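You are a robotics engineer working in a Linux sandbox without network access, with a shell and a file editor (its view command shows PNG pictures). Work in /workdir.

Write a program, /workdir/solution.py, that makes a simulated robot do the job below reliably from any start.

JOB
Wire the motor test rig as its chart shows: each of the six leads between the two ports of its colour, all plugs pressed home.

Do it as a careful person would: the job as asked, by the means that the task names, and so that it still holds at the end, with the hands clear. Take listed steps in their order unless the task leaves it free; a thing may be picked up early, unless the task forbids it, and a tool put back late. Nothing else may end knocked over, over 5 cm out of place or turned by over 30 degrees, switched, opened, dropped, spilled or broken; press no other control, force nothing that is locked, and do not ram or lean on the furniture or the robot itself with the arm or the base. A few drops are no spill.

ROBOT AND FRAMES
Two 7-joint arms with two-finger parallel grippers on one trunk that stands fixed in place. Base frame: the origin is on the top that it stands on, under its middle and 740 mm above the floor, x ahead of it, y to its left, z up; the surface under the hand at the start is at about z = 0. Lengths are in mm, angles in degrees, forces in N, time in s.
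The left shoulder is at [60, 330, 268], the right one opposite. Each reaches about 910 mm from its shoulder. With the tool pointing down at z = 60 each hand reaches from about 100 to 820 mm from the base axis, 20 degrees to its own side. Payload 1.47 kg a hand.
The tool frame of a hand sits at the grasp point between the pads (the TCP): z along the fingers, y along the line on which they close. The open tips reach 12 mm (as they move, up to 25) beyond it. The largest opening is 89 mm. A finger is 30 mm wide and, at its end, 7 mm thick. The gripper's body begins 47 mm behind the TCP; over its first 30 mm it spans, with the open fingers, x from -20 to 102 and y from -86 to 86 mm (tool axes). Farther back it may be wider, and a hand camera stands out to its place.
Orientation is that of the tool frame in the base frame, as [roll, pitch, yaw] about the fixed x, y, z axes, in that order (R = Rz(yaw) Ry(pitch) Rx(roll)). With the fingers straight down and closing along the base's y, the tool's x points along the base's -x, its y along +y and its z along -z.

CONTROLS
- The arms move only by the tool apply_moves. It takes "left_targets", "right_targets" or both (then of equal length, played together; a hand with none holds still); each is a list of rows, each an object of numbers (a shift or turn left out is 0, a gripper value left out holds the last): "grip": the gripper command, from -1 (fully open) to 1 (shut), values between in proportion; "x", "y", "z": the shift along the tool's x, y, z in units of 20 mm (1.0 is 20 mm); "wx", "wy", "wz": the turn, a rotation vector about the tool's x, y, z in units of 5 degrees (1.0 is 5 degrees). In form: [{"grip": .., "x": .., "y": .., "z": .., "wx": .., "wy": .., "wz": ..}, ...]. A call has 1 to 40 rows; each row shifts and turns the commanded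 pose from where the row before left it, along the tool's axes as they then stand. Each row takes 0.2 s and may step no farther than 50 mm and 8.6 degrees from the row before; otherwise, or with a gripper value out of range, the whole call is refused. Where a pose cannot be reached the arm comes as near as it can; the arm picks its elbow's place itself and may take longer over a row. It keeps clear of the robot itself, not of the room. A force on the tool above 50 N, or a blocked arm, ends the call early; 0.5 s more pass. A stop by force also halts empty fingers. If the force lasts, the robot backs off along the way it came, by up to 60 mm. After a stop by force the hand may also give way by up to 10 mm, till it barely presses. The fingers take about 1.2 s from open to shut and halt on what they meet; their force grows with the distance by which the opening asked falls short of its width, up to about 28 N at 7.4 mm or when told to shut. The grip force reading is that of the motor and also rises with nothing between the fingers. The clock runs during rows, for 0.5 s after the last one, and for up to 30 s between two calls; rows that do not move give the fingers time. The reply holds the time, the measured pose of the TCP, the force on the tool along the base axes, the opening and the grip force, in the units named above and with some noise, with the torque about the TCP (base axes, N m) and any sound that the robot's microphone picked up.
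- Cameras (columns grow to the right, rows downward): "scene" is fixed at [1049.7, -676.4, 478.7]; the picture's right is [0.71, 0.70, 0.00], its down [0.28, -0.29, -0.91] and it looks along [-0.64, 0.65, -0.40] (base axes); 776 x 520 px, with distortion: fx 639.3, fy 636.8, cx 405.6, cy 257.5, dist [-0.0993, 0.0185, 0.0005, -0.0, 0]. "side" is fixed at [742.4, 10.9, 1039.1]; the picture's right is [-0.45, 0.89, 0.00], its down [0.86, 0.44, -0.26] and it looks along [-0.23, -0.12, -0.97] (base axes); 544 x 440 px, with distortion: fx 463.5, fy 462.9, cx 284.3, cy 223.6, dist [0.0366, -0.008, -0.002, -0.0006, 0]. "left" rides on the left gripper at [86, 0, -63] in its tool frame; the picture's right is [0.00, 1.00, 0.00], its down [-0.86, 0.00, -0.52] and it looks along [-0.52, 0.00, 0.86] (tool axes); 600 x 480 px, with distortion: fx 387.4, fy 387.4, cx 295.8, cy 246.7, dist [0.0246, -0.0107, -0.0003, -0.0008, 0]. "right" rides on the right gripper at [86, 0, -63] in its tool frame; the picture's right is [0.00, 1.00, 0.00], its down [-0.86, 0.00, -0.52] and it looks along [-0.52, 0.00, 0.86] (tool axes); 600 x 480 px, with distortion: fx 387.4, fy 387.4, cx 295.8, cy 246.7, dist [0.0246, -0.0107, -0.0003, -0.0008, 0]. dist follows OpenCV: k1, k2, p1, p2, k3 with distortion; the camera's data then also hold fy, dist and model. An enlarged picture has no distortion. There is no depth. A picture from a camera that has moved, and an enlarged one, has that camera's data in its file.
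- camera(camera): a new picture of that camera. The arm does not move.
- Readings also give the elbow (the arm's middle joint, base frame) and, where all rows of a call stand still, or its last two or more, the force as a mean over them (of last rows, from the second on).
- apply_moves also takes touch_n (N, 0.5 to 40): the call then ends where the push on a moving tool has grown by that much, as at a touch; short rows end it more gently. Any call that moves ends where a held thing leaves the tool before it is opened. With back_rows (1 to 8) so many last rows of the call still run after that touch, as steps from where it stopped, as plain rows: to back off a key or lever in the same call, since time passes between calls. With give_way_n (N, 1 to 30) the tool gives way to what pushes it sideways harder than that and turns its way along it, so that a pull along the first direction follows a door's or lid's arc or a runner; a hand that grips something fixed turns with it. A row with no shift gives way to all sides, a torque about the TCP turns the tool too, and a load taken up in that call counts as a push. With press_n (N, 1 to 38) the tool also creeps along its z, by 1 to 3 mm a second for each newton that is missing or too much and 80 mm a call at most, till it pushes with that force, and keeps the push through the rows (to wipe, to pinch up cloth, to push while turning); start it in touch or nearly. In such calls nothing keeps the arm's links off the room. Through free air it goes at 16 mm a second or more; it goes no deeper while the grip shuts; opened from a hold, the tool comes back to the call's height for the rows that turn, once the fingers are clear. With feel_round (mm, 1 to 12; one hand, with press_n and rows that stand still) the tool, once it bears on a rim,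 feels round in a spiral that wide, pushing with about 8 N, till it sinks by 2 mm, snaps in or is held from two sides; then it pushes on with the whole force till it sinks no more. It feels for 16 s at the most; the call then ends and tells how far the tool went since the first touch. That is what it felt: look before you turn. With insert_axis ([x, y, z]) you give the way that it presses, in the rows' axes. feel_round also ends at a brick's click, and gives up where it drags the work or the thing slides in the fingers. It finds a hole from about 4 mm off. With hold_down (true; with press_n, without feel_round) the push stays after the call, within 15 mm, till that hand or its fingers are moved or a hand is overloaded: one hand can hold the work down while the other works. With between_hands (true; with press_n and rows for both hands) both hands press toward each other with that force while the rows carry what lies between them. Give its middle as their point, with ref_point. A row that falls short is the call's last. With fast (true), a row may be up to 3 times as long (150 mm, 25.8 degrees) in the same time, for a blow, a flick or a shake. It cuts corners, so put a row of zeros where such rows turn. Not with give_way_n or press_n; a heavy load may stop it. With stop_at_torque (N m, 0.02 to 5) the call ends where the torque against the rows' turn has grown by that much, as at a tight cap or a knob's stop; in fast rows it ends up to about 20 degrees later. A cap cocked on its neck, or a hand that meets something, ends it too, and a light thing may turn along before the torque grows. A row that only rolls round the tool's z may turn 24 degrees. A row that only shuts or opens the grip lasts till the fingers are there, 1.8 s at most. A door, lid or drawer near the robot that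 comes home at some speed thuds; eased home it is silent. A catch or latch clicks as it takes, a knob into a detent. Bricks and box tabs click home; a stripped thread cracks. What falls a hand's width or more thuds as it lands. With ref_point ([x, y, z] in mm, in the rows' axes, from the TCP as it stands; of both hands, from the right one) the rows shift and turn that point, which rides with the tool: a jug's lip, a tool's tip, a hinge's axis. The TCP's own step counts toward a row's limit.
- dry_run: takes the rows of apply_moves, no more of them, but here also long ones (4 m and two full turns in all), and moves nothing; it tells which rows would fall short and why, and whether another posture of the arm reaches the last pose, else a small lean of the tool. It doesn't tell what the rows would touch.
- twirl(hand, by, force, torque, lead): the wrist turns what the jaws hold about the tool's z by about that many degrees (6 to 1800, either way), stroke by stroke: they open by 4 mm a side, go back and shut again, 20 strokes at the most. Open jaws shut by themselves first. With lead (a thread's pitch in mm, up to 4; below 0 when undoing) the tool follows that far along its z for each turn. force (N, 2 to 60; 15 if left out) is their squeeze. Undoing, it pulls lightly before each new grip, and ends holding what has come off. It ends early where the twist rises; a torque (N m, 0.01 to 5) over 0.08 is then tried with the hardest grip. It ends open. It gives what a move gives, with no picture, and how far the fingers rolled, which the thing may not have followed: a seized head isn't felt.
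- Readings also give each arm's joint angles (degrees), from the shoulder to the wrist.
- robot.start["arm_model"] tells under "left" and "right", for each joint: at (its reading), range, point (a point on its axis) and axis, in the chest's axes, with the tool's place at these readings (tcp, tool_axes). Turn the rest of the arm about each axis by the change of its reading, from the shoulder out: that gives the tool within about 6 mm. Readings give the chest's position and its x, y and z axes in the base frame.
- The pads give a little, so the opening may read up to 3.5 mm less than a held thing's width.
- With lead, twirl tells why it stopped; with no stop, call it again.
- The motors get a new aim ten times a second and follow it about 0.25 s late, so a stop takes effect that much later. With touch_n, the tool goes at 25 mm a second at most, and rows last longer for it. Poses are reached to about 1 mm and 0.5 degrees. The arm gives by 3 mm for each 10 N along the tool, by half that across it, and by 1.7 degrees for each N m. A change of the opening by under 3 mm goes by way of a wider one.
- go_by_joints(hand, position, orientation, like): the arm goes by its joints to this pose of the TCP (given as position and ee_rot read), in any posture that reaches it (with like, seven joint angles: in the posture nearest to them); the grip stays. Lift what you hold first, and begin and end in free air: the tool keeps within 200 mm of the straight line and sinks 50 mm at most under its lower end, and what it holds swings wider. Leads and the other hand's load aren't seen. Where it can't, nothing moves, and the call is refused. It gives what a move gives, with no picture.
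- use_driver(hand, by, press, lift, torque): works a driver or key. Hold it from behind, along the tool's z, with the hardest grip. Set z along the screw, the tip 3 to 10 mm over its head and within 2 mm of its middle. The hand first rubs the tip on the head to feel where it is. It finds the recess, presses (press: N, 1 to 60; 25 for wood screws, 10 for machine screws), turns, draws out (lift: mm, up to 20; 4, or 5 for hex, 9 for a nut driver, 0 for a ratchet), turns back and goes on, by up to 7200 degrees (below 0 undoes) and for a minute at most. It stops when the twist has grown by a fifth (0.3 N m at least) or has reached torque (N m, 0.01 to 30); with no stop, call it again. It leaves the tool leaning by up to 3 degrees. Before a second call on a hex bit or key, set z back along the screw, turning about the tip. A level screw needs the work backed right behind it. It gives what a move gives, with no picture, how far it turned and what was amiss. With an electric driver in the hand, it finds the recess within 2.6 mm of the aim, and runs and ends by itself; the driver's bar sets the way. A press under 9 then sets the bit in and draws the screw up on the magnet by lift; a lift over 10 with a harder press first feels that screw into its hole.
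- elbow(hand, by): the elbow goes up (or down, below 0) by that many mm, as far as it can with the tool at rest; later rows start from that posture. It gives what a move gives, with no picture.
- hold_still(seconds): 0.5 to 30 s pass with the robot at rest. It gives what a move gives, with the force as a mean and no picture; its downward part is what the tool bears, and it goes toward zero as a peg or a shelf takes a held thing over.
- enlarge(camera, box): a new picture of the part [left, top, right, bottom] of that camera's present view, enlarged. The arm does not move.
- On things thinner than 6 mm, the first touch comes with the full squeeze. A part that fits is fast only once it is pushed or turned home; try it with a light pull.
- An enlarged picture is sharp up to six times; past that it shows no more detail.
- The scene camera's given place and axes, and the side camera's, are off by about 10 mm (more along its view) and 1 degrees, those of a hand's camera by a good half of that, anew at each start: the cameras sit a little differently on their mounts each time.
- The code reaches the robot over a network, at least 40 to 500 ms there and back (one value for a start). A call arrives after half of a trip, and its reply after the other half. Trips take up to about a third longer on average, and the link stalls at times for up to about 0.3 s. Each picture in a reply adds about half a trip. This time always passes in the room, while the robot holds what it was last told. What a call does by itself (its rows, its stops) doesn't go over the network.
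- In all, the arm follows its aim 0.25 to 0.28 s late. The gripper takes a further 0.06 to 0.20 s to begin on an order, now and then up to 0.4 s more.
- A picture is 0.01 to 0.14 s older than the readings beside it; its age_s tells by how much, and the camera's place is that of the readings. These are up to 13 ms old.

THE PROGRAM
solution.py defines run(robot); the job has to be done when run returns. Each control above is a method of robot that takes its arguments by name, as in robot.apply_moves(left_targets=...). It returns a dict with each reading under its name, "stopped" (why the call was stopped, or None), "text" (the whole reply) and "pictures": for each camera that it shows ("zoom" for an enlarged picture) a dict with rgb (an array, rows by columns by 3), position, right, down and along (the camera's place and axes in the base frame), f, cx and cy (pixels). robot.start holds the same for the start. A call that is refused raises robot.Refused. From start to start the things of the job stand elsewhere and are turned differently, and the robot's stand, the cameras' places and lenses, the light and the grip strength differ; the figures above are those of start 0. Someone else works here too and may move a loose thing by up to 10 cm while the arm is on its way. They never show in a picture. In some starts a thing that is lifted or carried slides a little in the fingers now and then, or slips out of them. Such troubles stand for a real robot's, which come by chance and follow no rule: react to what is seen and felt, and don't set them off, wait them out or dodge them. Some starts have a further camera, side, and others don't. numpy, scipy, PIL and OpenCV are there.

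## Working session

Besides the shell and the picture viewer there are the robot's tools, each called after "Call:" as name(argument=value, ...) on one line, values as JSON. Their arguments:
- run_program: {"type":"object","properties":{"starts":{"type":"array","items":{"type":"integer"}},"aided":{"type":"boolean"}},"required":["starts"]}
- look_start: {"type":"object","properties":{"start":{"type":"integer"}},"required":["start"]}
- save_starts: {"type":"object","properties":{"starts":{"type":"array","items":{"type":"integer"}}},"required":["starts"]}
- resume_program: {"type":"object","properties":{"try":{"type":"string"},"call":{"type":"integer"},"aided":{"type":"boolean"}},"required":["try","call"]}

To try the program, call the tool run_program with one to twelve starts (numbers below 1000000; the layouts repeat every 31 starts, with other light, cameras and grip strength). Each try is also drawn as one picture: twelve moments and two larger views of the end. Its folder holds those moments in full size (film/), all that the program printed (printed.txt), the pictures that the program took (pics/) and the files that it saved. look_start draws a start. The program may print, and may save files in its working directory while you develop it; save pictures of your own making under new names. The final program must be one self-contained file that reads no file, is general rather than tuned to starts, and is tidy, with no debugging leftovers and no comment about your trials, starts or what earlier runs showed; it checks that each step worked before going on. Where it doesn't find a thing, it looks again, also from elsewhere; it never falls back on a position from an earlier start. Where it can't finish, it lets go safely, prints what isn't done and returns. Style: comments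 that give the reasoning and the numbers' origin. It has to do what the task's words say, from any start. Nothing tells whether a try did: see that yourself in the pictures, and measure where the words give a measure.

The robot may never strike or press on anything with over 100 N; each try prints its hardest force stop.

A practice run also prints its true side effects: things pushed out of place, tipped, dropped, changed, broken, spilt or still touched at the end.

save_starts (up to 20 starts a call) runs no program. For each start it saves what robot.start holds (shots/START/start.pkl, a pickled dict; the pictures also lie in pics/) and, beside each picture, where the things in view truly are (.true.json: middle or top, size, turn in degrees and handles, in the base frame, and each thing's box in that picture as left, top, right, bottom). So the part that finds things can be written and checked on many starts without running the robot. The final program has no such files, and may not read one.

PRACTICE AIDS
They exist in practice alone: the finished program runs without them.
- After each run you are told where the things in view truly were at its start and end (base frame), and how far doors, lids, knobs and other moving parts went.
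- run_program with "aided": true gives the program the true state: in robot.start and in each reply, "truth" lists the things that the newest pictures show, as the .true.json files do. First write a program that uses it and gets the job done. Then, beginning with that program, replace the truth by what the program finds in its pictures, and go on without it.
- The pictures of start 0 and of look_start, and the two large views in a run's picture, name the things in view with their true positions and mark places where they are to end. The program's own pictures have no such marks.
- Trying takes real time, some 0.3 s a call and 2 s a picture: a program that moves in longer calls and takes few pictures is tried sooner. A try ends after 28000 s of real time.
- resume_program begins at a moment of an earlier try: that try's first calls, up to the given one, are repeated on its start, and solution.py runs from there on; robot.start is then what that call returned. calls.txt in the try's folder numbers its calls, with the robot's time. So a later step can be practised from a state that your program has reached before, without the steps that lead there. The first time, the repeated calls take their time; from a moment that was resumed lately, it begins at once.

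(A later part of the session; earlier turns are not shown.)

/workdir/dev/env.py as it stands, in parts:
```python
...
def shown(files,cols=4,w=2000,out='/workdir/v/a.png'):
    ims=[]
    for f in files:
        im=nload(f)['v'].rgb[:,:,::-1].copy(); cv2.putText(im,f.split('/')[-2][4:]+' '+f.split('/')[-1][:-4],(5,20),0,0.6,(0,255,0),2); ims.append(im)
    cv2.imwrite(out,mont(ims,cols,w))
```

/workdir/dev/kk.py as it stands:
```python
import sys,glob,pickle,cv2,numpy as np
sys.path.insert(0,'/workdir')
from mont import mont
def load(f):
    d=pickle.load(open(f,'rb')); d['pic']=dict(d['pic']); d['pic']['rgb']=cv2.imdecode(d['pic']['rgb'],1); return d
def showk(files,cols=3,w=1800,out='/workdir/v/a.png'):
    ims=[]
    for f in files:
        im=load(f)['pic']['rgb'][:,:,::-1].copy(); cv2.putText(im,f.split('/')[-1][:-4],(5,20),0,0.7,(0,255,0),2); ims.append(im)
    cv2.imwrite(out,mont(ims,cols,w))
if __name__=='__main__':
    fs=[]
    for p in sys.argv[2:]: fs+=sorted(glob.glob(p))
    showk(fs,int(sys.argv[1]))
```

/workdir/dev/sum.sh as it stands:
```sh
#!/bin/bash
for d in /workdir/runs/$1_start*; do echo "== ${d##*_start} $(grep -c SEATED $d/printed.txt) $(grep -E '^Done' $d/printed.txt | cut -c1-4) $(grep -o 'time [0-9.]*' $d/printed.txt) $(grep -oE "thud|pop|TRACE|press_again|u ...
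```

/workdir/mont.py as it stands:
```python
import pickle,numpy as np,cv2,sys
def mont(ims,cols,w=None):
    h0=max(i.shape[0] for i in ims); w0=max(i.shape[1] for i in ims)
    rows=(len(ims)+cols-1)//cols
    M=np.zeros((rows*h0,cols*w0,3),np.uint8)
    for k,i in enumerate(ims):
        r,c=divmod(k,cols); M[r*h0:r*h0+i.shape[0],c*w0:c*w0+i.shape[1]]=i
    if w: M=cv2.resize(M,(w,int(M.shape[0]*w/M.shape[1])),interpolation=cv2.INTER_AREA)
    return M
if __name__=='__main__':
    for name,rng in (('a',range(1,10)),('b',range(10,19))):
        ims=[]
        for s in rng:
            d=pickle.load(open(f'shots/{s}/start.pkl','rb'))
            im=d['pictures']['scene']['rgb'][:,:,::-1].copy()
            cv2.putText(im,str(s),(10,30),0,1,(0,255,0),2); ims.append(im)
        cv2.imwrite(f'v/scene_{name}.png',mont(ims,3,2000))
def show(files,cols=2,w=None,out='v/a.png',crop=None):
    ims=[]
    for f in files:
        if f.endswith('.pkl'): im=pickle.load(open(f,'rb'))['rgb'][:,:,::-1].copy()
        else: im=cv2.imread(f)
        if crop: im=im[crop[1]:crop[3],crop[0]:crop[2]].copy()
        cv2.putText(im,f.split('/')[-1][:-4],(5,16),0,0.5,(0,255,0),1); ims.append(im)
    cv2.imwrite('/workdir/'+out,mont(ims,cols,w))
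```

Call:
run_program(starts=[64,65,68,62,69,72])

```text
start 64: the program ran to its end; ended at 317 s after 160 calls; force stops 0; side effects: none; picture: runs/022_start64/film.png
truly, at the start (base frame, mm): red lead middle [402.0, -259.0, 3.0]; red plug middle [512.0, -276.0, 6.0], turned -99.0 degrees; red plug middle [293.0, -242.0, 6.0], turned 81.0 degrees; black lead middle [277.0, -334.0, 3.0]; black plug middle [386.0, -353.0, 6.0], turned -100.0 degrees; black plug middle [168.0, -315.0, 6.0], turned 80.0 degrees; blue lead middle [335.0, 266.0, 3.0]; blue plug middle [445.0, 270.0, 6.0], turned -88.0 degrees; blue plug middle [224.0, 263.0, 6.0], turned 92.0 degrees; yellow lead middle [388.0, 348.0, 3.0]; yellow plug middle [498.0, 349.0, 6.0], turned -90.0 degrees; yellow plug middle [277.0, 347.0, 6.0], turned 90.0 degrees; orange lead middle [335.0, 306.0, 3.0]; orange plug middle [446.0, 308.0, 6.0], turned -89.0 degrees; orange plug middle [225.0, 303.0, 6.0], turned 91.0 degrees; sensor lead middle [296.0, -286.0, 3.0]
truly, at the end (base frame, mm): red lead middle [403.0, -259.0, 3.0]; red plug middle [513.0, -275.0, 6.0], turned -99.0 degrees; red plug middle [293.0, -243.0, 6.0], turned 80.0 degrees; black lead middle [277.0, -334.0, 3.0]; black plug middle [386.0, -353.0, 6.0], turned -100.0 degrees; black plug middle [168.0, -315.0, 6.0], turned 80.0 degrees; blue lead middle [335.0, 266.0, 3.0]; blue plug middle [445.0, 270.0, 6.0], turned -88.0 degrees; blue plug middle [224.0, 263.0, 6.0], turned 92.0 degrees; yellow lead middle [388.0, 348.0, 3.0]; yellow plug middle [498.0, 349.0, 6.0], turned -90.0 degrees; yellow plug middle [277.0, 347.0, 6.0], turned 90.0 degrees; orange lead middle [335.0, 306.0, 3.0]; orange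 plug middle [446.0, 308.0, 6.0], turned -89.0 degrees; orange plug middle [225.0, 303.0, 6.0], turned 91.0 degrees; sensor lead middle [454.0, 53.0, 83.0]
 None stopped in row 10 (right hand): the force on the tool changed by as much as
   # 69 141.9 apply_moves None stopped in row 1 (right hand): the held thing left the tool; the commanded 
   tug grip 0.0 [ 406.8 -270.2   34.8] -62
   tug grip 14.0 [ 396.8 -330.1   37. ] -62
   74 tug white right P([ 398.4 -233.1   11. ] pin[-0.16  0.97  0.2 ] w-173 s0.59) -> True 
>> 74 153.0 pick white elb 543 559
   80 spot right white [ 429.  -302.6    6. ] 140 [6] -> [rightP([ 516.7 -247.4    4.1] pin[-0.57  0.83  0.  ] w34 s0.85), rightP([ 397.4 -252.8   11.7] pin[ 0.33 -0.89 -0.31] w17 s0.59)] 
   83 look_down_on white rightP([ 516.7 -247.4    4.1] pin[-0.57  0.83  0.  ] w34 s0.85) -> P([ 516.7 -247.5    5.1] pin[-0.57  0.82  0.02] w29 s0.86) 
   # 88 177.8 apply_moves None stopped in row 8 (right hand): the force on the tool changed by as much as 
   # 93 184.8 apply_moves None stopped in row 6 (right hand): the force on the tool changed by as much as 
   94 straddle right 0.16281625372498976 -> None (array([ 532.9, -247.8,   -0.1]), 20.9)
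   95 close_on right  -> True 10.2
>> 97 191.9 hand_over white right elb 545 556
   105 present white right  -55 -> P([ 387.6 -321.   158.4] pin[-0.15 -0.3  -0.94] w-27 s0.83) 
   111 close_on left  -> True 14.0
>> 111 228.7 drop_end right elb 443 523
>> 115 233.1 hand_over white left elb 453 511
   123 present white left  -15 -> P([ 410.2 -191.6   97.5] pin[ 0.68  0.14 -0.72] w92 s0.72) 
   127 close_on right  -> True 10.0
>> 127 269.4 plug_in white right elb 498 560
   131 measure white right -> P([461.4 -12.6  63.6] pin[-0.01 -0.02 -1.  ] w-89 s0.66) inhand [-0.7 -1.   0.9] [ 0.02  0.01 -0.01]
   # 137 284.4 apply_moves snap stopped in row 9 (right hand): it sank and bears again, or is held from two
   137 enter white right -> None (np.float64(0.3), array([ 1. , -0.3,  0.3]))
   140 press_home white right 97 -> True 
   SEATED white right [1.2 0.5 0.1] [-7.8 -5.7 17.8] 288.2
>> 144 293.5 plug_in white left elb 533 563
   147 measure white left -> P([469.7 107.9  65.9] pin[ 0.02  0.02 -1.  ] w-94 s0.69) inhand [-1.5 -0.5  1. ] [ 0.02 -0.01 -0.01]
   151 enter white left -> None (np.float64(5.2), array([-2.6,  0.4,  6.1]))
   # 152 304.3 apply_moves snap 
   154 press_home white left 110 -> True 
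   SEATED white left [ 0.2 -0.5  0.3] [-8.7  4.2 25.9] 306.6






































































 RESULT [('white', 'left'), ('white', 'right')]
lowest elbows {'left': 443.2, 'right': 511.3} time 316.4

start 65: the program ran to its end; ended at 362 s after 182 calls; force stops 0; side effects: none; picture: runs/022_start65/film.png
truly, at the start (base frame, mm): red lead middle [297.0, -330.0, 3.0]; red plug middle [408.0, -330.0, 6.0], turned -90.0 degrees; red plug middle [187.0, -330.0, 6.0], turned 90.0 degrees; black lead middle [388.0, -402.0, 3.0]; black plug middle [498.0, -402.0, 6.0], turned -90.0 degrees; black plug middle [277.0, -402.0, 6.0], turned 90.0 degrees; blue lead middle [303.0, 193.0, 3.0]; blue plug middle [413.0, 185.0, 6.0], turned -94.0 degrees; blue plug middle [193.0, 202.0, 6.0], turned 86.0 degrees; yellow lead middle [386.0, 297.0, 3.0]; yellow plug middle [496.0, 297.0, 6.0], turned -90.0 degrees; yellow plug middle [275.0, 297.0, 6.0], turned 90.0 degrees; orange lead middle [287.0, 260.0, 3.0]; orange plug middle [397.0, 267.0, 6.0], turned -86.0 degrees; orange plug middle [176.0, 253.0, 6.0], turned 94.0 degrees; sensor lead middle [395.0, -363.0, 3.0]
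truly, at the end (base frame, mm): red lead middle [298.0, -329.0, 3.0]; red plug middle [410.0, -330.0, 6.0], turned -92.0 degrees; red plug middle [187.0, -330.0, 6.0], turned 90.0 degrees; black lead middle [388.0, -402.0, 3.0]; black plug middle [498.0, -402.0, 6.0], turned -90.0 degrees; black plug middle [277.0, -402.0, 6.0], turned 90.0 degrees; blue lead middle [303.0, 193.0, 3.0]; blue plug middle [413.0, 185.0, 6.0], turned -94.0 degrees; blue plug middle [193.0, 202.0, 6.0], turned 86.0 degrees; yellow lead middle [386.0, 297.0, 3.0]; yellow plug middle [496.0, 297.0, 6.0], turned -90.0 degrees; yellow plug middle [275.0, 297.0, 6.0], turned 90.0 degrees; orange lead middle [287.0, 260.0, 3.0]; orange plug middle [397.0, 267.0, 6.0], turned -86.0 degrees; orange plug middle [176.0, 253.0, 6.0], turned 94.0 degrees; sensor lead middle [457.0, 1.0, 86.0]
he_open right P([ 466.4 -284.7    4.7] pin[-0.92  0.4   0.03] w57 s0.88) -> [-20. -25.   0.] 
   # 86 160.8 apply_moves None stopped in row 9 (right hand): the force on the tool changed by as much as 
   tug grip 0.0 [ 500.9 -302.7   37.4] -50
   tug grip 13.9 [ 480.5 -327.    39.7] -50
   93 tug white right P([ 466.4 -284.7    4.7] pin[-0.92  0.4   0.03] w57 s0.88) -> True 
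>> 93 171.8 pick white elb 548 558
   97 spot right white [ 426.9 -353.7    6. ] 140 [6] -> [rightP([ 382.6 -279.3   12.9] pin[-0.04  0.99  0.09] w-164 s0.87), rightP([ 468.5 -284.2    2.5] pin[-0.89  0.46  0.  ] w62 s0.88)] 
   100 look_down_on white rightP([ 468.5 -284.2    2.5] pin[-0.89  0.46  0.  ] w62 s0.88) -> P([ 468.7 -284.3    4.4] pin[-0.89  0.45  0.03] w56 s0.89) 
   # 103 191.9 apply_moves None stopped in row 7 (right hand): the force on the tool changed by as much as 
   # 108 198.4 apply_moves None stopped in row 6 (right hand): the force on the tool changed by as much as 
   109 straddle right 0 -> None (array([ 479.5, -304.8,    0. ]), 20.8)
   110 close_on right  -> True 10.0
>> 112 204.9 hand_over white right elb 544 562
   130 present white right  -40 -> P([ 399.3 -378.9  160.2] pin[-0.12 -0.35 -0.93] w-20 s0.71) 
   134 close_on left  -> True 14.0
>> 134 277.1 drop_end right elb 406 529
>> 137 280.6 hand_over white left elb 417 520
   145 present white left  0 -> P([ 400.6 -242.6   94.6] pin[ 0.49  0.5  -0.71] w124 s0.74) 
   149 close_on right  -> True 10.0
>> 149 314.0 plug_in white right elb 490 564
   153 measure white right -> P([459.6 -65.8  62.7] pin[ 0.   -0.06 -1.  ] w-87 s0.73) inhand [ 2.5  0.4 -1.6] [ 0.05 -0.   -0.03]
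   # 159 329.1 apply_moves snap stopped in row 10 (right hand): it sank and bears again, or is held from tw
   159 enter white right -> None (np.float64(0.2), array([0.1, 0. , 1.3]))
   162 press_home white right 111 -> True 
   SEATED white right [-0.8 -1.1  0.1] [-7.4 -2.6 18.2] 332.7
>> 166 337.5 plug_in white left elb 524 565
   169 measure white left -> P([472.6  54.5  61.6] pin[ 0.04 -0.01 -1.  ] w-95 s0.67) inhand [ 0.1  0.5 -0. ] [ 0.03  0.01 -0.02]
   173 enter white left -> None (np.float64(5.1), array([-1.6,  0.8,  5.8]))
   # 174 350.8 apply_moves snap 
   176 press_home white left 124 -> True 
   SEATED white left [-0.7  0.1  0.5] [-5.7  4.4 17.6] 352.8






































































 RESULT [('white', 'left'), ('white', 'right')]
lowest elbows {'left': 406.0, 'right': 498.3} time 362.1

start 68: the program ran to its end; ended at 786 s after 315 calls; force stops 0; side effects: none; picture: runs/022_start68/film.png
truly, at the start (base frame, mm): red lead middle [304.0, -266.0, 3.0]; red plug middle [413.0, -247.0, 6.0], turned -80.0 degrees; red plug middle [195.0, -284.0, 6.0], turned 100.0 degrees; black lead middle [448.0, -354.0, 3.0]; black plug middle [558.0, -355.0, 6.0], turned -90.0 degrees; black plug middle [337.0, -354.0, 6.0], turned 90.0 degrees; blue lead middle [388.0, 252.0, 3.0]; blue plug middle [499.0, 258.0, 6.0], turned -87.0 degrees; blue plug middle [278.0, 247.0, 6.0], turned 93.0 degrees; yellow lead middle [355.0, 341.0, 3.0]; yellow plug middle [465.0, 340.0, 6.0], turned -90.0 degrees; yellow plug middle [244.0, 341.0, 6.0], turned 90.0 degrees; orange lead middle [406.0, 303.0, 3.0]; orange plug middle [516.0, 308.0, 6.0], turned -87.0 degrees; orange plug middle [296.0, 298.0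, 6.0], turned 93.0 degrees; sensor lead middle [343.0, -322.0, 3.0]
truly, at the end (base frame, mm): red lead middle [304.0, -266.0, 3.0]; red plug middle [413.0, -247.0, 6.0], turned -80.0 degrees; red plug middle [195.0, -284.0, 6.0], turned 100.0 degrees; black lead middle [448.0, -354.0, 3.0]; black plug middle [559.0, -357.0, 6.0], turned -91.0 degrees; black plug middle [337.0, -354.0, 6.0], turned 90.0 degrees; blue lead middle [390.0, 252.0, 3.0]; blue plug middle [500.0, 263.0, 6.0], turned -84.0 degrees; blue plug middle [279.0, 247.0, 6.0], turned 92.0 degrees; yellow lead middle [355.0, 341.0, 3.0]; yellow plug middle [465.0, 340.0, 6.0], turned -90.0 degrees; yellow plug middle [244.0, 341.0, 6.0], turned 90.0 degrees; orange lead middle [406.0, 303.0, 3.0]; orange plug middle [516.0, 308.0, 6.0], turned -87.0 degrees; orange plug middle [296.0, 298.0, 6.0], turned 93.0 degrees; sensor lead middle [511.0, 47.0, 71.0]
None stopped in row 3 (left hand): the force on the tool changed by as much as w
white lead: the way to the standing plug is barred
   # 179 443.9 apply_moves pop 
>> 181 447.0 unplug white right elb 480 487
>> 183 451.1 grip_standing white right 0 elb 559 413
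   188 close_on right  -> False 0.1
white lead: the standing plug was missed
>> 192 467.8 pick white elb 559 560
   198 spot right white [ 479.4 -304.     6. ] 140 [6] -> [rightP([ 526.9 -189.     7.1] pin[ 0.01 -0.99  0.17] w0 s0.64)] 
   200 spot left white [475.9 296.    6. ] 140 [6] -> [leftP([462.3 269.2   0.8] pin[ 0.92 -0.4  -0.06] w66 s0.77)] 
   203 look_down_on white leftP([462.3 269.2   0.8] pin[ 0.92 -0.4  -0.06] w66 s0.77) -> P([463.3 269.4   4.2] pin[ 0.92 -0.4  -0.03] w66 s0.68) 
   # 208 494.3 apply_moves None stopped in row 9 (left hand): the force on the tool changed by as much as w
   209 straddle left 0 -> None (array([454.3, 272. ,   4. ]), 20.9)
   210 close_on left  -> True 14.9
>> 212 501.4 hand_over white left elb 564 557
white lead: the hanging plug was not seen
>> 234 587.3 hand_over white left elb 559 486
   242 present white left  40 -> P([388.4 277.6 174.9] pin[-0.73  0.54 -0.42] w61 s0.62) 
   260 present white left  72.25071808401236 -> P([380.3 242.8 175.7] pin[-0.86 -0.14 -0.48] w103 s0.71) 
   264 close_on right  -> True 9.8
>> 264 690.3 drop_end left elb 535 354
>> 267 693.9 hand_over white right elb 536 363
   277 present white right  0 -> P([447.8 179.5  84.3] pin[ 0.42 -0.06 -0.9 ] w-27 s0.65) 
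   282 close_on left  -> True 14.0
>> 282 739.4 plug_in white right elb 563 482
   286 measure white right -> P([509.3 -12.2  63.6] pin[ 0.    0.01 -1.  ] w-87 s0.71) inhand [-0.5  0.4  1.1] [-0.01 -0.01  0.  ]
   291 enter white right -> None (np.float64(4.3), array([-2. , -1.4,  6.5]))
   # 292 753.0 apply_moves snap 
   294 press_home white right 207 -> True 
   SEATED white right [0.1 1.  0.4] [-8.5 -6.9 20.2] 755.1
>> 298 760.9 plug_in white left elb 508 553
   301 measure white left -> P([521.1 106.9  61.7] pin[ 0.14  0.02 -0.99] w-92 s0.74) inhand [-0.5  0.7  0.8] [ 0.12 -0.01 -0.08]
   306 enter white left -> None (np.float64(5.2), array([-1. ,  0.2,  5.2]))
   # 307 772.3 apply_moves snap 
   309 press_home white left 220 -> True 
   SEATED white left [-0.4 -0.1 -0.2] [-4.5  2.9 19.2] 774.5






































































 RESULT [('white', 'left'), ('white', 'right')]
lowest elbows {'left': 414.7, 'right': 354.1} time 785.6

start 62: the program ran to its end; ended at 276 s after 138 calls; force stops 0; side effects: none; picture: runs/022_start62/film.png
truly, at the start (base frame, mm): red lead middle [353.0, -346.0, 4.0]; red plug middle [457.0, -305.0, 6.0], turned -70.0 degrees; red plug middle [250.0, -385.0, 6.0], turned 110.0 degrees; black lead middle [418.0, -403.0, 3.0]; black plug middle [528.0, -403.0, 6.0], turned -90.0 degrees; black plug middle [307.0, -403.0, 6.0], turned 90.0 degrees; blue lead middle [329.0, 216.0, 8.0]; blue plug middle [440.0, 203.0, 6.0], turned -96.0 degrees; blue plug middle [220.0, 227.0, 6.0], turned 84.0 degrees; yellow lead middle [456.0, 290.0, 3.0]; yellow plug middle [566.0, 283.0, 6.0], turned -94.0 degrees; yellow plug middle [346.0, 297.0, 6.0], turned 86.0 degrees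; orange lead middle [420.0, 230.0, 3.0]; orange plug middle [531.0, 229.0, 6.0], turned -90.0 degrees; orange plug middle [310.0, 230.0, 6.0], turned 90.0 degrees; sensor lead middle [366.0, -350.0, 3.0]
truly, at the end (base frame, mm): red lead middle [366.0, -341.0, 3.0]; red plug middle [469.0, -300.0, 6.0], turned -69.0 degrees; red plug middle [262.0, -380.0, 6.0], turned 109.0 degrees; black lead middle [418.0, -403.0, 3.0]; black plug middle [528.0, -403.0, 6.0], turned -90.0 degrees; black plug middle [307.0, -403.0, 6.0], turned 90.0 degrees; blue lead middle [329.0, 216.0, 8.0]; blue plug middle [440.0, 203.0, 6.0], turned -96.0 degrees; blue plug middle [220.0, 227.0, 6.0], turned 84.0 degrees; yellow lead middle [456.0, 290.0, 3.0]; yellow plug middle [566.0, 283.0, 6.0], turned -94.0 degrees; yellow plug middle [346.0, 297.0, 6.0], turned 86.0 degrees; orange lead middle [420.0, 230.0, 3.0]; orange plug middle [531.0, 229.0, 6.0], turned -90.0 degrees; orange plug middle [310.0, 230.0, 6.0], turned 90.0 degrees; sensor lead middle [499.0, -5.0, 83.0]
white right elb 561 565
   37 present white right  -40 -> P([ 426.2 -326.4  147.7] pin[ 0.03 -0.01 -1.  ] w-20 s0.74) 
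   41 close_on left  -> True 13.9
>> 41 78.3 drop_end right elb 422 557
>> 44 81.7 hand_over white left elb 425 557
   FORCED LOSS white ('left',) [ 466. -222.  258.]
   # 50 89.5 apply_moves thud 
white lead: a plug slipped out of the fingers
>> 56 101.0 pick white elb 564 566
   61 spot right white [ 477.3 -352.8    6. ] 140 [6] -> [rightP([ 412.5 -297.3   12. ] pin[-0.81  0.59 -0.04] w-125 s0.67)] 
   64 look_down_on white rightP([ 412.5 -297.3   12. ] pin[-0.81  0.59 -0.04] w-125 s0.67) -> P([ 409.9 -299.4    3.3] pin[-0.84  0.5  -0.2 ] w-118 s0.60) 
   # 66 127.1 apply_moves None stopped in row 9 (right hand): the force on the tool changed by as much as 
   67 straddle right 0.579290347825026 -> None (array([ 417.8, -302.7,    3.8]), 20.7)
   68 close_on right  -> True 10.5
>> 70 133.8 hand_over white right elb 561 562
   78 present white right  -25 -> P([ 409.6 -340.2  171.6] pin[-0.48 -0.57 -0.67] w140 s0.72) 
   86 present white right  -87.3706833949168 -> P([ 390.1 -296.2  170.4] pin[-0.74  0.08 -0.67] w78 s0.74) 
   90 close_on left  -> True 9.8
>> 90 189.1 drop_end right elb 377 539
>> 93 192.3 hand_over white left elb 381 533
   101 present white left  15 -> P([ 428.4 -244.3   90.2] pin[ 0.28  0.29 -0.92] w-16 s0.66) 
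   105 close_on right  -> True 14.1
>> 105 228.3 plug_in white right elb 478 564
   109 measure white right -> P([513.3 -61.6  68. ] pin[ 0.03  0.   -1.  ] w-90 s0.68) inhand [ 1.5 -0.9 -1.7] [ 0.02 -0.   -0.01]
   # 113 241.8 apply_moves snap stopped in row 8 (right hand): it sank and bears again, or is held from two
   113 enter white right -> None (np.float64(0.6), array([-0.2,  0.4,  0.2]))
   116 press_home white right 76 -> True 
   SEATED white right [0.4 0.6 0.5] [-7.1 -4.6 17.7] 245.3
>> 120 249.9 plug_in white left elb 496 464
   123 measure white left -> P([526.2  60.8  58.4] pin[ 0.    0.12 -0.99] w86 s0.72) inhand [ 4.   0.7 -0.4] [ 0.09  0.   -0.06]
   # 129 260.4 apply_moves snap stopped in row 9 (left hand): it sank and bears again, or is held from two 
   129 enter white left -> None (np.float64(2.1), array([0.4, 0. , 0.8]))
   132 press_home white left 90 -> True 
   SEATED white left [-0.7 -0.4  0.9] [-8.   4.6 19.2] 264.1






































































 RESULT [('white', 'left'), ('white', 'right')]
lowest elbows {'left': 376.8, 'right': 436.7} time 275.4

start 69: the program ran to its end; ended at 388 s after 175 calls; force stops 0; side effects: none; picture: runs/022_start69/film.png
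truly, at the start (base frame, mm): red lead middle [397.0, -325.0, 3.0]; red plug middle [508.0, -325.0, 6.0], turned -90.0 degrees; red plug middle [287.0, -325.0, 6.0], turned 90.0 degrees; black lead middle [414.0, -396.0, 3.0]; black plug middle [524.0, -400.0, 6.0], turned -92.0 degrees; black plug middle [303.0, -392.0, 6.0], turned 88.0 degrees; blue lead middle [433.0, 197.0, 3.0]; blue plug middle [543.0, 192.0, 6.0], turned -93.0 degrees; blue plug middle [323.0, 203.0, 6.0], turned 87.0 degrees; yellow lead middle [456.0, 296.0, 3.0]; yellow plug middle [566.0, 286.0, 6.0], turned -95.0 degrees; yellow plug middle [346.0, 305.0, 6.0], turned 85.0 degrees; orange lead middle [341.0, 231.0, 3.0]; orange plug middle [451.0, 232.0, 6.0], turned -90.0 degrees; orange plug middle [230.0, 231.0, 6.0], turned 90.0 degrees; sensor lead middle [442.0, -361.0, 3.0]
truly, at the end (base frame, mm): red lead middle [398.0, -325.0, 3.0]; red plug middle [509.0, -326.0, 6.0], turned -90.0 degrees; red plug middle [287.0, -325.0, 6.0], turned 90.0 degrees; black lead middle [414.0, -396.0, 3.0]; black plug middle [524.0, -400.0, 6.0], turned -92.0 degrees; black plug middle [303.0, -392.0, 6.0], turned 88.0 degrees; blue lead middle [433.0, 197.0, 3.0]; blue plug middle [543.0, 192.0, 6.0], turned -93.0 degrees; blue plug middle [323.0, 203.0, 6.0], turned 87.0 degrees; yellow lead middle [456.0, 296.0, 3.0]; yellow plug middle [566.0, 286.0, 6.0], turned -95.0 degrees; yellow plug middle [346.0, 305.0, 6.0], turned 85.0 degrees; orange lead middle [341.0, 231.0, 3.0]; orange plug middle [451.0, 232.0, 6.0], turned -90.0 degrees; orange plug middle [230.0, 231.0, 6.0], turned 90.0 degrees; sensor lead middle [507.0, 3.0, 84.0]
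  0.95  0.24] w-138 s0.68) -> [-40. -60.   0.] 
   # 70 137.8 apply_moves None stopped in row 11 (right hand): the force on the tool changed by as much as
   tug grip 11.0 [ 438.1 -318.    30.1] -63
   tug grip 13.5 [ 438. -318.   30.] -63
   74 tug white right P([ 428.  -281.    14.6] pin[-0.21  0.95  0.24] w-138 s0.68) -> True 
>> 74 142.9 pick white elb 563 563
   80 spot right white [ 477.8 -352.5    6. ] 140 [6] -> [rightP([ 420.3 -280.9   13.2] pin[-0.31  0.9   0.29] w-161 s0.73), rightP([ 559.5 -293.4    3.7] pin[-0.45  0.89 -0.  ] w27 s0.86), rightP([ 428.3 -300.4   12.3] pin[ 0.3  -0.9  -0.31] w19 s0.60)] 
   83 look_down_on white rightP([ 559.5 -293.4    3.7] pin[-0.45  0.89 -0.  ] w27 s0.86) -> P([ 560.4 -294.     1.7] pin[-0.44  0.87 -0.21] w-152 s0.56) 
   # 88 169.0 apply_moves None stopped in row 10 (right hand): the force on the tool changed by as much as
   89 straddle right 0 -> None (array([ 565.1, -301.4,    0.1]), 20.6)
   90 close_on right  -> True 10.0
>> 92 175.6 hand_over white right elb 562 545
white lead: the hanging plug was not seen
>> 115 266.1 hand_over white right elb 561 552
   123 present white right  -40 -> P([ 451.3 -373.5  158.6] pin[-0.09 -0.32 -0.94] w164 s0.74) 
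   127 close_on left  -> True 14.0
>> 127 300.9 drop_end right elb 384 554
>> 130 304.3 hand_over white left elb 397 551
   138 present white left  0 -> P([ 448.  -240.9   96.7] pin[ 0.61  0.34 -0.71] w105 s0.64) 
   142 close_on right  -> True 10.3
>> 142 341.6 plug_in white right elb 458 560
   146 measure white right -> P([512.6 -65.4  62.8] pin[ 0.02 -0.07 -1.  ] w-88 s0.70) inhand [ 2.9 -1.1  0.4] [ 0.07 -0.02 -0.04]
   # 152 357.9 apply_moves snap stopped in row 10 (right hand): it sank and bears again, or is held from tw
   152 enter white right -> None (np.float64(0.3), array([-0.3,  0. ,  0.7]))
   155 press_home white right 104 -> True 
   SEATED white right [ 0.2 -0.7  0.2] [-6.7 -4.  16.3] 361.6
>> 159 366.9 plug_in white left elb 490 558
   162 measure white left -> P([524.   58.9  60.6] pin[ 0.12 -0.01 -0.99] w-93 s0.64) inhand [-0.1 -0.3  1.2] [ 0.1   0.01 -0.06]
   166 enter white left -> None (np.float64(5.1), array([-2.1,  2.2,  4.2]))
   # 167 376.7 apply_moves snap 
   169 press_home white left 117 -> True 
   SEATED white left [-0.8 -0.7  0.1] [-7.3  3.1 15.8] 378.6






































































 RESULT [('white', 'left'), ('white', 'right')]
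lowest elbows {'left': 380.1, 'right': 458.5} time 387.9

start 72: the program ran to its end; ended at 404 s after 205 calls; force stops 0; side effects: none; picture: runs/022_start72/film.png
truly, at the start (base frame, mm): red lead middle [335.0, -316.0, 5.0]; red plug middle [445.0, -326.0, 6.0], turned -94.0 degrees; red plug middle [226.0, -305.0, 6.0], turned 86.0 degrees; black lead middle [355.0, -395.0, 3.0]; black plug middle [465.0, -394.0, 6.0], turned -89.0 degrees; black plug middle [244.0, -397.0, 6.0], turned 91.0 degrees; blue lead middle [343.0, 199.0, 3.0]; blue plug middle [454.0, 192.0, 6.0], turned -94.0 degrees; blue plug middle [233.0, 206.0, 6.0], turned 86.0 degrees; yellow lead middle [396.0, 296.0, 3.0]; yellow plug middle [507.0, 294.0, 6.0], turned -91.0 degrees; yellow plug middle [286.0, 298.0, 6.0], turned 89.0 degrees; orange lead middle [300.0, 259.0, 3.0]; orange plug middle [409.0, 240.0, 6.0], turned -100.0 degrees; orange plug middle [191.0, 279.0, 6.0], turned 80.0 degrees; sensor lead middle [371.0, -314.0, 3.0]
truly, at the end (base frame, mm): red lead middle [355.0, -328.0, 3.0]; red plug middle [465.0, -335.0, 6.0], turned -91.0 degrees; red plug middle [245.0, -314.0, 6.0], turned 80.0 degrees; black lead middle [355.0, -395.0, 3.0]; black plug middle [465.0, -394.0, 6.0], turned -89.0 degrees; black plug middle [244.0, -397.0, 6.0], turned 91.0 degrees; blue lead middle [343.0, 199.0, 3.0]; blue plug middle [454.0, 192.0, 6.0], turned -94.0 degrees; blue plug middle [233.0, 206.0, 6.0], turned 86.0 degrees; yellow lead middle [396.0, 296.0, 3.0]; yellow plug middle [507.0, 294.0, 6.0], turned -91.0 degrees; yellow plug middle [286.0, 298.0, 6.0], turned 89.0 degrees; orange lead middle [300.0, 259.0, 3.0]; orange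 plug middle [409.0, 240.0, 6.0], turned -100.0 degrees; orange plug middle [191.0, 279.0, 6.0], turned 80.0 degrees; sensor lead middle [448.0, -4.0, 81.0]
   5.54]), -26.601523777755034) 
   108 way_into_the_open right P([ 379.4 -283.9    7.6] pin[-0.69  0.73  0.  ] w-136 s0.87) -> [-40.  -5.   0.] 
   # 112 204.7 apply_moves None stopped in row 9 (right hand): the force on the tool changed by as much as 
   tug grip 1.2 [ 406.6 -311.7   37.1] -26
   tug grip 14.6 [ 366.  -315.5   37.7] -26
   119 tug white right P([ 379.4 -283.9    7.6] pin[-0.69  0.73  0.  ] w-136 s0.87) -> True 
>> 119 216.3 pick white elb 546 566
   123 spot right white [ 429.7 -352.2    6. ] 140 [6] -> [rightP([ 337.9 -285.1    2.3] pin[-0.67  0.74  0.03] w-129 s0.86), rightP([ 502.3 -242.5    5.2] pin[-0.36  0.93 -0.01] w22 s0.87)] 
   126 look_down_on white rightP([ 337.9 -285.1    2.3] pin[-0.67  0.74  0.03] w-129 s0.86) -> P([ 340.6 -285.5    7. ] pin[-0.67  0.74  0.01] w-134 s0.86) 
   # 128 238.1 apply_moves None stopped in row 9 (right hand): the force on the tool changed by as much as 
   129 straddle right 2.1197902564329816 -> None (array([ 346.8, -289.9,    5.4]), 20.3)
   130 close_on right  -> True 10.1
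>> 132 245.0 hand_over white right elb 545 545
   140 present white right  -25 -> P([ 362.  -341.1  167.4] pin[-0.52 -0.58 -0.63] w135 s0.78) 
   148 present white right  -80.45244212081974 -> P([ 344.  -299.1  168.6] pin[-0.76  0.1  -0.65] w78 s0.72) 
   154 close_on left  -> True 10.1
>> 154 306.1 drop_end right elb 404 519
>> 157 309.5 hand_over white left elb 406 515
   167 present white left  15 -> P([ 382.3 -242.1   87.7] pin[ 0.32  0.25 -0.91] w-18 s0.64) 
   173 close_on right  -> True 13.9
>> 173 358.3 plug_in white right elb 500 563
   177 measure white right -> P([462.1 -62.6  62.9] pin[-0. -0. -1.] w-89 s0.76) inhand [ 1.2 -1.4 -0.1] [ 0.    0.01 -0.  ]
   181 enter white right -> None (np.float64(4.7), array([ 0.3, -0.7,  6. ]))
   # 182 372.7 apply_moves snap 
   184 press_home white right 126 -> True 
   SEATED white right [0.7 0.7 0.3] [-4.3 -6.1 20.6] 374.8
>> 188 380.2 plug_in white left elb 517 508
   191 measure white left -> P([470.1  58.1  57.9] pin[-0.02  0.04 -1.  ] w86 s0.75) inhand [ 0.6 -0.4  3.1] [ 0.03 -0.01 -0.02]
   196 enter white left -> None (np.float64(4.5), array([-2.5,  0.7,  6.2]))
   # 197 390.6 apply_moves snap 
   199 press_home white left 139 -> True 
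   SEATED white left [ 0.4 -0.3 -0.3] [-8.1  3.2 20.2] 392.7






































































 RESULT [('white', 'left'), ('white', 'right')]
lowest elbows {'left': 400.6, 'right': 474.2} time 403.5
```

```bash
cd /workdir; cp -r src src_022; bash dev/sum.sh 022; awk '/FORCED LOSS white/{f=1} f' runs/022_start68/printed.txt | grep -vE "seen_home|-> \[\] $|straddle|spot|tug grip|way_into|cable_grip|^$" | cut -c1-170 | head -48
```

```text
== 62 2  time 275.4  1 thud 
      1 white lead: a plug slipped out of the fingers
== 64 2  time 316.4  1 thud 
      1 white lead: a plug slipped out of the fingers
== 65 2  time 362.1  1 thud 
      1 white lead: a plug slipped out of the fingers
== 68 3  time 785.6  2 grip_standing 1 pop 1 thud 1 unplug 
      1 white lead: a plug slipped out of the fingers
      1 white lead: the plug is not where it seemed to be
      1 white lead: the hanging plug was not seen
      1 white lead: the way to the standing plug is barred
      1 white lead: the standing plug was missed
      1 white lead: the hanging plug was not seen
== 69 2  time 387.9  1 thud 
      1 white lead: a plug slipped out of the fingers
      1 white lead: the hanging plug was not seen
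== 72 2  time 403.5  1 thud 
      1 white lead: a plug slipped out of the fingers
   FORCED LOSS white ('left',) [ 470. -173.  260.]
   # 51 99.5 apply_moves thud 
white lead: a plug slipped out of the fingers
>> 56 107.1 pick white elb 491 562
white lead: the plug is not where it seemed to be
>> 64 131.3 pick white elb 558 565
   71 look_down_on white rightP([ 560.9 -247.3    3.1] pin[-0.46  0.89  0.  ] w27 s0.85) -> P([ 560.7 -247.8    4.9] pin[-0.47  0.88  0.03] w22 s0.85) 
   # 76 156.6 apply_moves None stopped in row 10 (right hand): the force on the tool changed by as much as
   78 close_on right  -> True 10.2
>> 80 163.6 hand_over white right elb 560 545
   98 present white right  -55 -> P([ 432.3 -328.7  159.7] pin[-0.19 -0.3  -0.94] w148 s0.60) 
   106 present white right  -36.01450124764315 -> P([ 455.9 -325.   160. ] pin[-0.1  -0.35 -0.93] w168 s0.66) 
   111 close_on left  -> True 13.7
>> 111 264.7 drop_end right elb 434 558
>> 114 268.4 hand_over white left elb 444 552
white lead: the hanging plug was not seen
>> 136 359.2 hand_over white left elb 467 555
   144 present white left  0 -> P([ 450.1 -193.5   96.2] pin[ 0.6   0.4  -0.69] w112 s0.65) 
   149 close_on right  -> True 10.0
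>> 149 392.5 plug_in white right elb 495 563
   153 measure white right -> P([507.4 -13.2  64.8] pin[ 0.02 -0.02 -1.  ] w-89 s0.65) inhand [-0.2 -0.2  0.6] [ 0.02 -0.02 -0.01]
   # 159 407.7 apply_moves snap stopped in row 10 (right hand): it sank and bears again, or is held from tw
   159 enter white right -> None (np.float64(0.4), array([ 1.5,  1. , -2.6]))
   162 press_home white right 108 -> True 
   SEATED white right [0.5 0.3 0.2] [-6.6 -4.2 13. ] 411.6
>> 166 416.8 plug_in white left elb 509 556
   169 measure white left -> P([515.3 105.8  58.3] pin[ 0.03  0.02 -1.  ] w-91 s0.55) inhand [-2.8  1.9  6.4] [ 0.03 -0.02 -0.02]
   172 enter white left -> None (np.float64(3.1), array([-0.1,  1. ,  1.3]))
>> 176 437.7 grip_standing white left 4 elb 442 480
   # 177 439.4 apply_moves None stopped in row 3 (left hand): the force on the tool changed by as much as w
white lead: the way to the standing plug is barred
   # 179 443.9 apply_moves pop 
>> 181 447.0 unplug white right elb 480 487
>> 183 451.1 grip_standing white right 0 elb 559 413
   188 close_on right  -> False 0.1
white lead: the standing plug was missed
>> 192 467.8 pick white elb 559 560
   203 look_down_on white leftP([462.3 269.2   0.8] pin[ 0.92 -0.4  -0.06] w66 s0.77) -> P([463.3 269.4   4.2] pin[ 0.92 -0.4  -0.03] w66 s0.68) 
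   # 208 494.3 apply_moves None stopped in row 9 (left hand): the force on the tool changed by as much as w
   210 close_on left  -> True 14.9
>> 212 501.4 hand_over white left elb 564 557
white lead: the hanging plug was not seen
>> 234 587.3 hand_over white left elb 559 486
   242 present white left  40 -> P([388.4 277.6 174.9] pin[-0.73  0.54 -0.42] w61 s0.62) 
   260 present white left  72.25071808401236 -> P([380.3 242.8 175.7] pin[-0.86 -0.14 -0.48] w103 s0.71) 
   264 close_on right  -> True 9.8
>> 264 690.3 drop_end left elb 535 354
>> 267 693.9 hand_over white right elb 536 363
```

```bash
cd /workdir && grep -nE "orange|blue" runs/021_start62/printed.txt | cut -c1-200 | head -30; ls runs/021_start62/film | head -20
```

```text
92:>> 321 428.2 pick orange elb 558 560
93:   324 spot left orange [480.2 247.3   6. ] 140 [6] -> [leftP([539.3 229.3   4.8] pin[ 1.   -0.01 -0.03] w90 s0.91)] 
94:   327 look_down_on orange leftP([539.3 229.3   4.8] pin[ 1.   -0.01 -0.03] w90 s0.91) -> P([539.6 229.4   4.7] pin[ 1.   -0.   -0.03] w90 s0.90) 
98:>> 335 453.5 hand_over orange left elb 567 561
99:   343 present orange left  [442.  197.5 160. ] (array([472.05, 280.2 , 365.  ]), array([[ 0.34,  0.94, -0.  ],
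104:>> 352 478.2 hand_over orange right elb 565 492
105:   FORCED LOSS orange ('right',) [472. 116. 262.]
107:orange lead: a plug slipped out of the fingers
108:>> 363 493.8 pick orange elb 499 517
109:   366 spot left orange [480.2 247.3   6. ] 140 [6] -> [leftP([490.8 196.7  -1. ] pin[ 0.99 -0.12 -0.08] w84 s0.86)] 
110:   369 look_down_on orange leftP([490.8 196.7  -1. ] pin[ 0.99 -0.12 -0.08] w84 s0.86) -> P([491.7 198.7   5. ] pin[ 0.97 -0.16 -0.18] w81 s0.89) 
114:>> 378 521.5 hand_over orange left elb 565 559
115:   396 present orange left  [442.  197.5 160. ] (array([449.62, 285.17, 365.  ]), array([[ 0.09,  1.  , -0.  ],
120:>> 402 562.2 hand_over orange right elb 564 481
121:   410 present orange right  [474.9 182.4 104. ] (array([486.37, 117.16, 260.  ]), array([[ 0.55, -0.82, -0.15],
125:>> 416 583.7 plug_in orange right elb 499 490
126:   420 measure orange right -> P([508.7 -21.   62.3] pin[ 0.    0.03 -1.  ] w-151 s0.80) inhand [ 0.2 -1.1  3.6] [-0.03 -0.02  0.01]
127:   423 enter orange right -> None (np.float64(9.9), array([-0.5, -2.9,  1.9]))
129:   426 press_home orange right 204 -> True 
130:   SEATED orange right [ 0.4  0.5 -0.5] [-4.6 -5.3 15.7] 596.3
131:>> 430 601.4 plug_in orange left elb 507 529
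132:   433 measure orange left -> P([493.8  55.   62.5] pin[ 0. -0. -1.] w-28 s0.76) inhand [-1.3  0.7  1. ] [ 0.  0. -0.]
133:   437 enter orange left -> None (np.float64(9.3), array([-2.6, -0.2,  2.8]))
135:   440 press_home orange left 216 -> True 
136:   SEATED orange left [-0.9 -0.9 -0.1] [-6.3  1.6 14.6] 612.0
284:Not done: the blue lead's left plug is not in its socket.
285:Not done: the blue lead's right plug is not in its socket.
290:Not sure: the orange lead's left plug was pressed in, but not seen to be home.
291:Not sure: the orange lead's right plug was pressed in, but not seen to be home.
00_0s.png
01_54s.png
02_120s.png
03_185s.png
04_301s.png
05_467s.png
06_724s.png
07_895s.png
08_1124s.png
09_1398s.png
10_1824s.png
11_2033s.png
```

View /workdir/runs/021_start62/film.png

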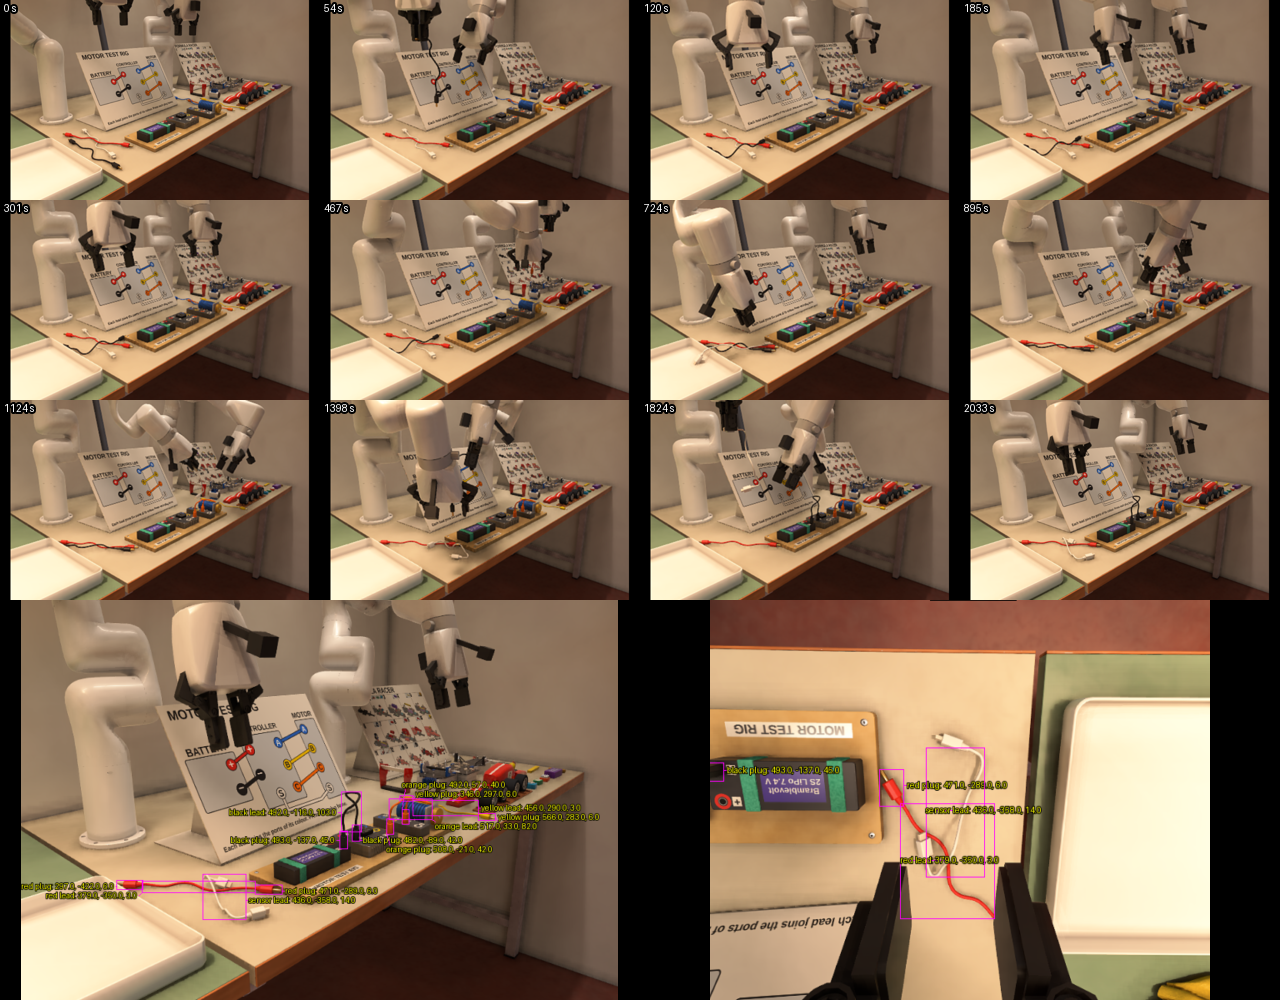

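```bash
cd /workdir && cat > /tmp/a.py <<'E'
exec(open('/workdir/dev/env.py').read())
num=lambda f:int(f.split('/')[-1][1:5])
d=f'/workdir/runs/021_start62/'
fs=[f for f in sorted(glob.glob(d+'k0*.pkl')) if 320<=num(f)<=480]
print([f.split('/')[-1][:-4] for f in fs])
sel=[f for f in fs if num(f) in (323,341,365,369,384,394)]
shown(sel,3,1500)
E
python3 /tmp/a.py; sed -n 92,122p runs/021_start62/printed.txt | grep -vE "^  +\[" | cut -c1-150
```

```text
['k0323_spot_left', 'k0324_spot_left', 'k0327_look_down_on_left', 'k0338_sight_right', 'k0341_sight_right', 'k0343_sight_right', 'k0355_sight_left', 'k0365_spot_left', 'k0366_spot_left', 'k0369_look_down_on_left', 'k0381_sight_right', 'k0384_sight_right', 'k0386_sight_right', 'k0388_sight_right', 'k0391_sight_right', 'k0394_sight_right', 'k0396_sight_right', 'k0405_sight_left', 'k0408_sight_left', 'k0410_sight_left', 'k0419_measure_left', 'k0420_measure_right', 'k0432_measure_left', 'k0433_measure_right', 'k0446_spot_right', 'k0447_spot_right', 'k0450_look_down_on_right', 'k0460_sight_left', 'k0470_spot_right', 'k0471_spot_right', 'k0474_look_down_on_right']
>> 321 428.2 pick orange elb 558 560
   324 spot left orange [480.2 247.3   6. ] 140 [6] -> [leftP([539.3 229.3   4.8] pin[ 1.   -0.01 -0.03] w90 s0.91)] 
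   327 look_down_on orange leftP([539.3 229.3   4.8] pin[ 1.   -0.01 -0.03] w90 s0.91) -> P([539.6 229.4   4.7] pin[ 1.   -0.   -0.03] w90 s0.90) 
   # 331 447.0 apply_moves None stopped in row 10 (left hand): the force on the tool changed by as much as 
   332 straddle left 0 -> None (array([530.5, 229.7,   1. ]), 19.5)
   333 close_on left  -> True 12.5
>> 335 453.5 hand_over orange left elb 567 561
   343 present orange left  [442.  197.5 160. ] (array([472.05, 280.2 , 365.  ]), array([[ 0.34,  0.94, -0.  ],
   349 close_on right  -> True 12.3
>> 349 475.0 drop_end left elb 567 484
>> 352 478.2 hand_over orange right elb 565 492
   FORCED LOSS orange ('right',) [472. 116. 262.]
   # 358 486.9 apply_moves thud, thud 
orange lead: a plug slipped out of the fingers
>> 363 493.8 pick orange elb 499 517
   366 spot left orange [480.2 247.3   6. ] 140 [6] -> [leftP([490.8 196.7  -1. ] pin[ 0.99 -0.12 -0.08] w84 s0.86)] 
   369 look_down_on orange leftP([490.8 196.7  -1. ] pin[ 0.99 -0.12 -0.08] w84 s0.86) -> P([491.7 198.7   5. ] pin[ 0.97 -0.16 -0.18] w81 s0.89) 
   # 374 515.1 apply_moves None stopped in row 11 (left hand): the force on the tool changed by as much as 
   375 straddle left 0.81829729409103 -> None (array([483.3, 200.1,   0. ]), 19.3)
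   376 close_on left  -> True 12.4
>> 378 521.5 hand_over orange left elb 565 559
   396 present orange left  [442.  197.5 160. ] (array([449.62, 285.17, 365.  ]), array([[ 0.09,  1.  , -0.  ],
   399 close_on right  -> True 13.2
>> 399 559.2 drop_end left elb 562 478
>> 402 562.2 hand_over orange right elb 564 481
   410 present orange right  [474.9 182.4 104. ] (array([486.37, 117.16, 260.  ]), array([[ 0.55, -0.82, -0.15],
```

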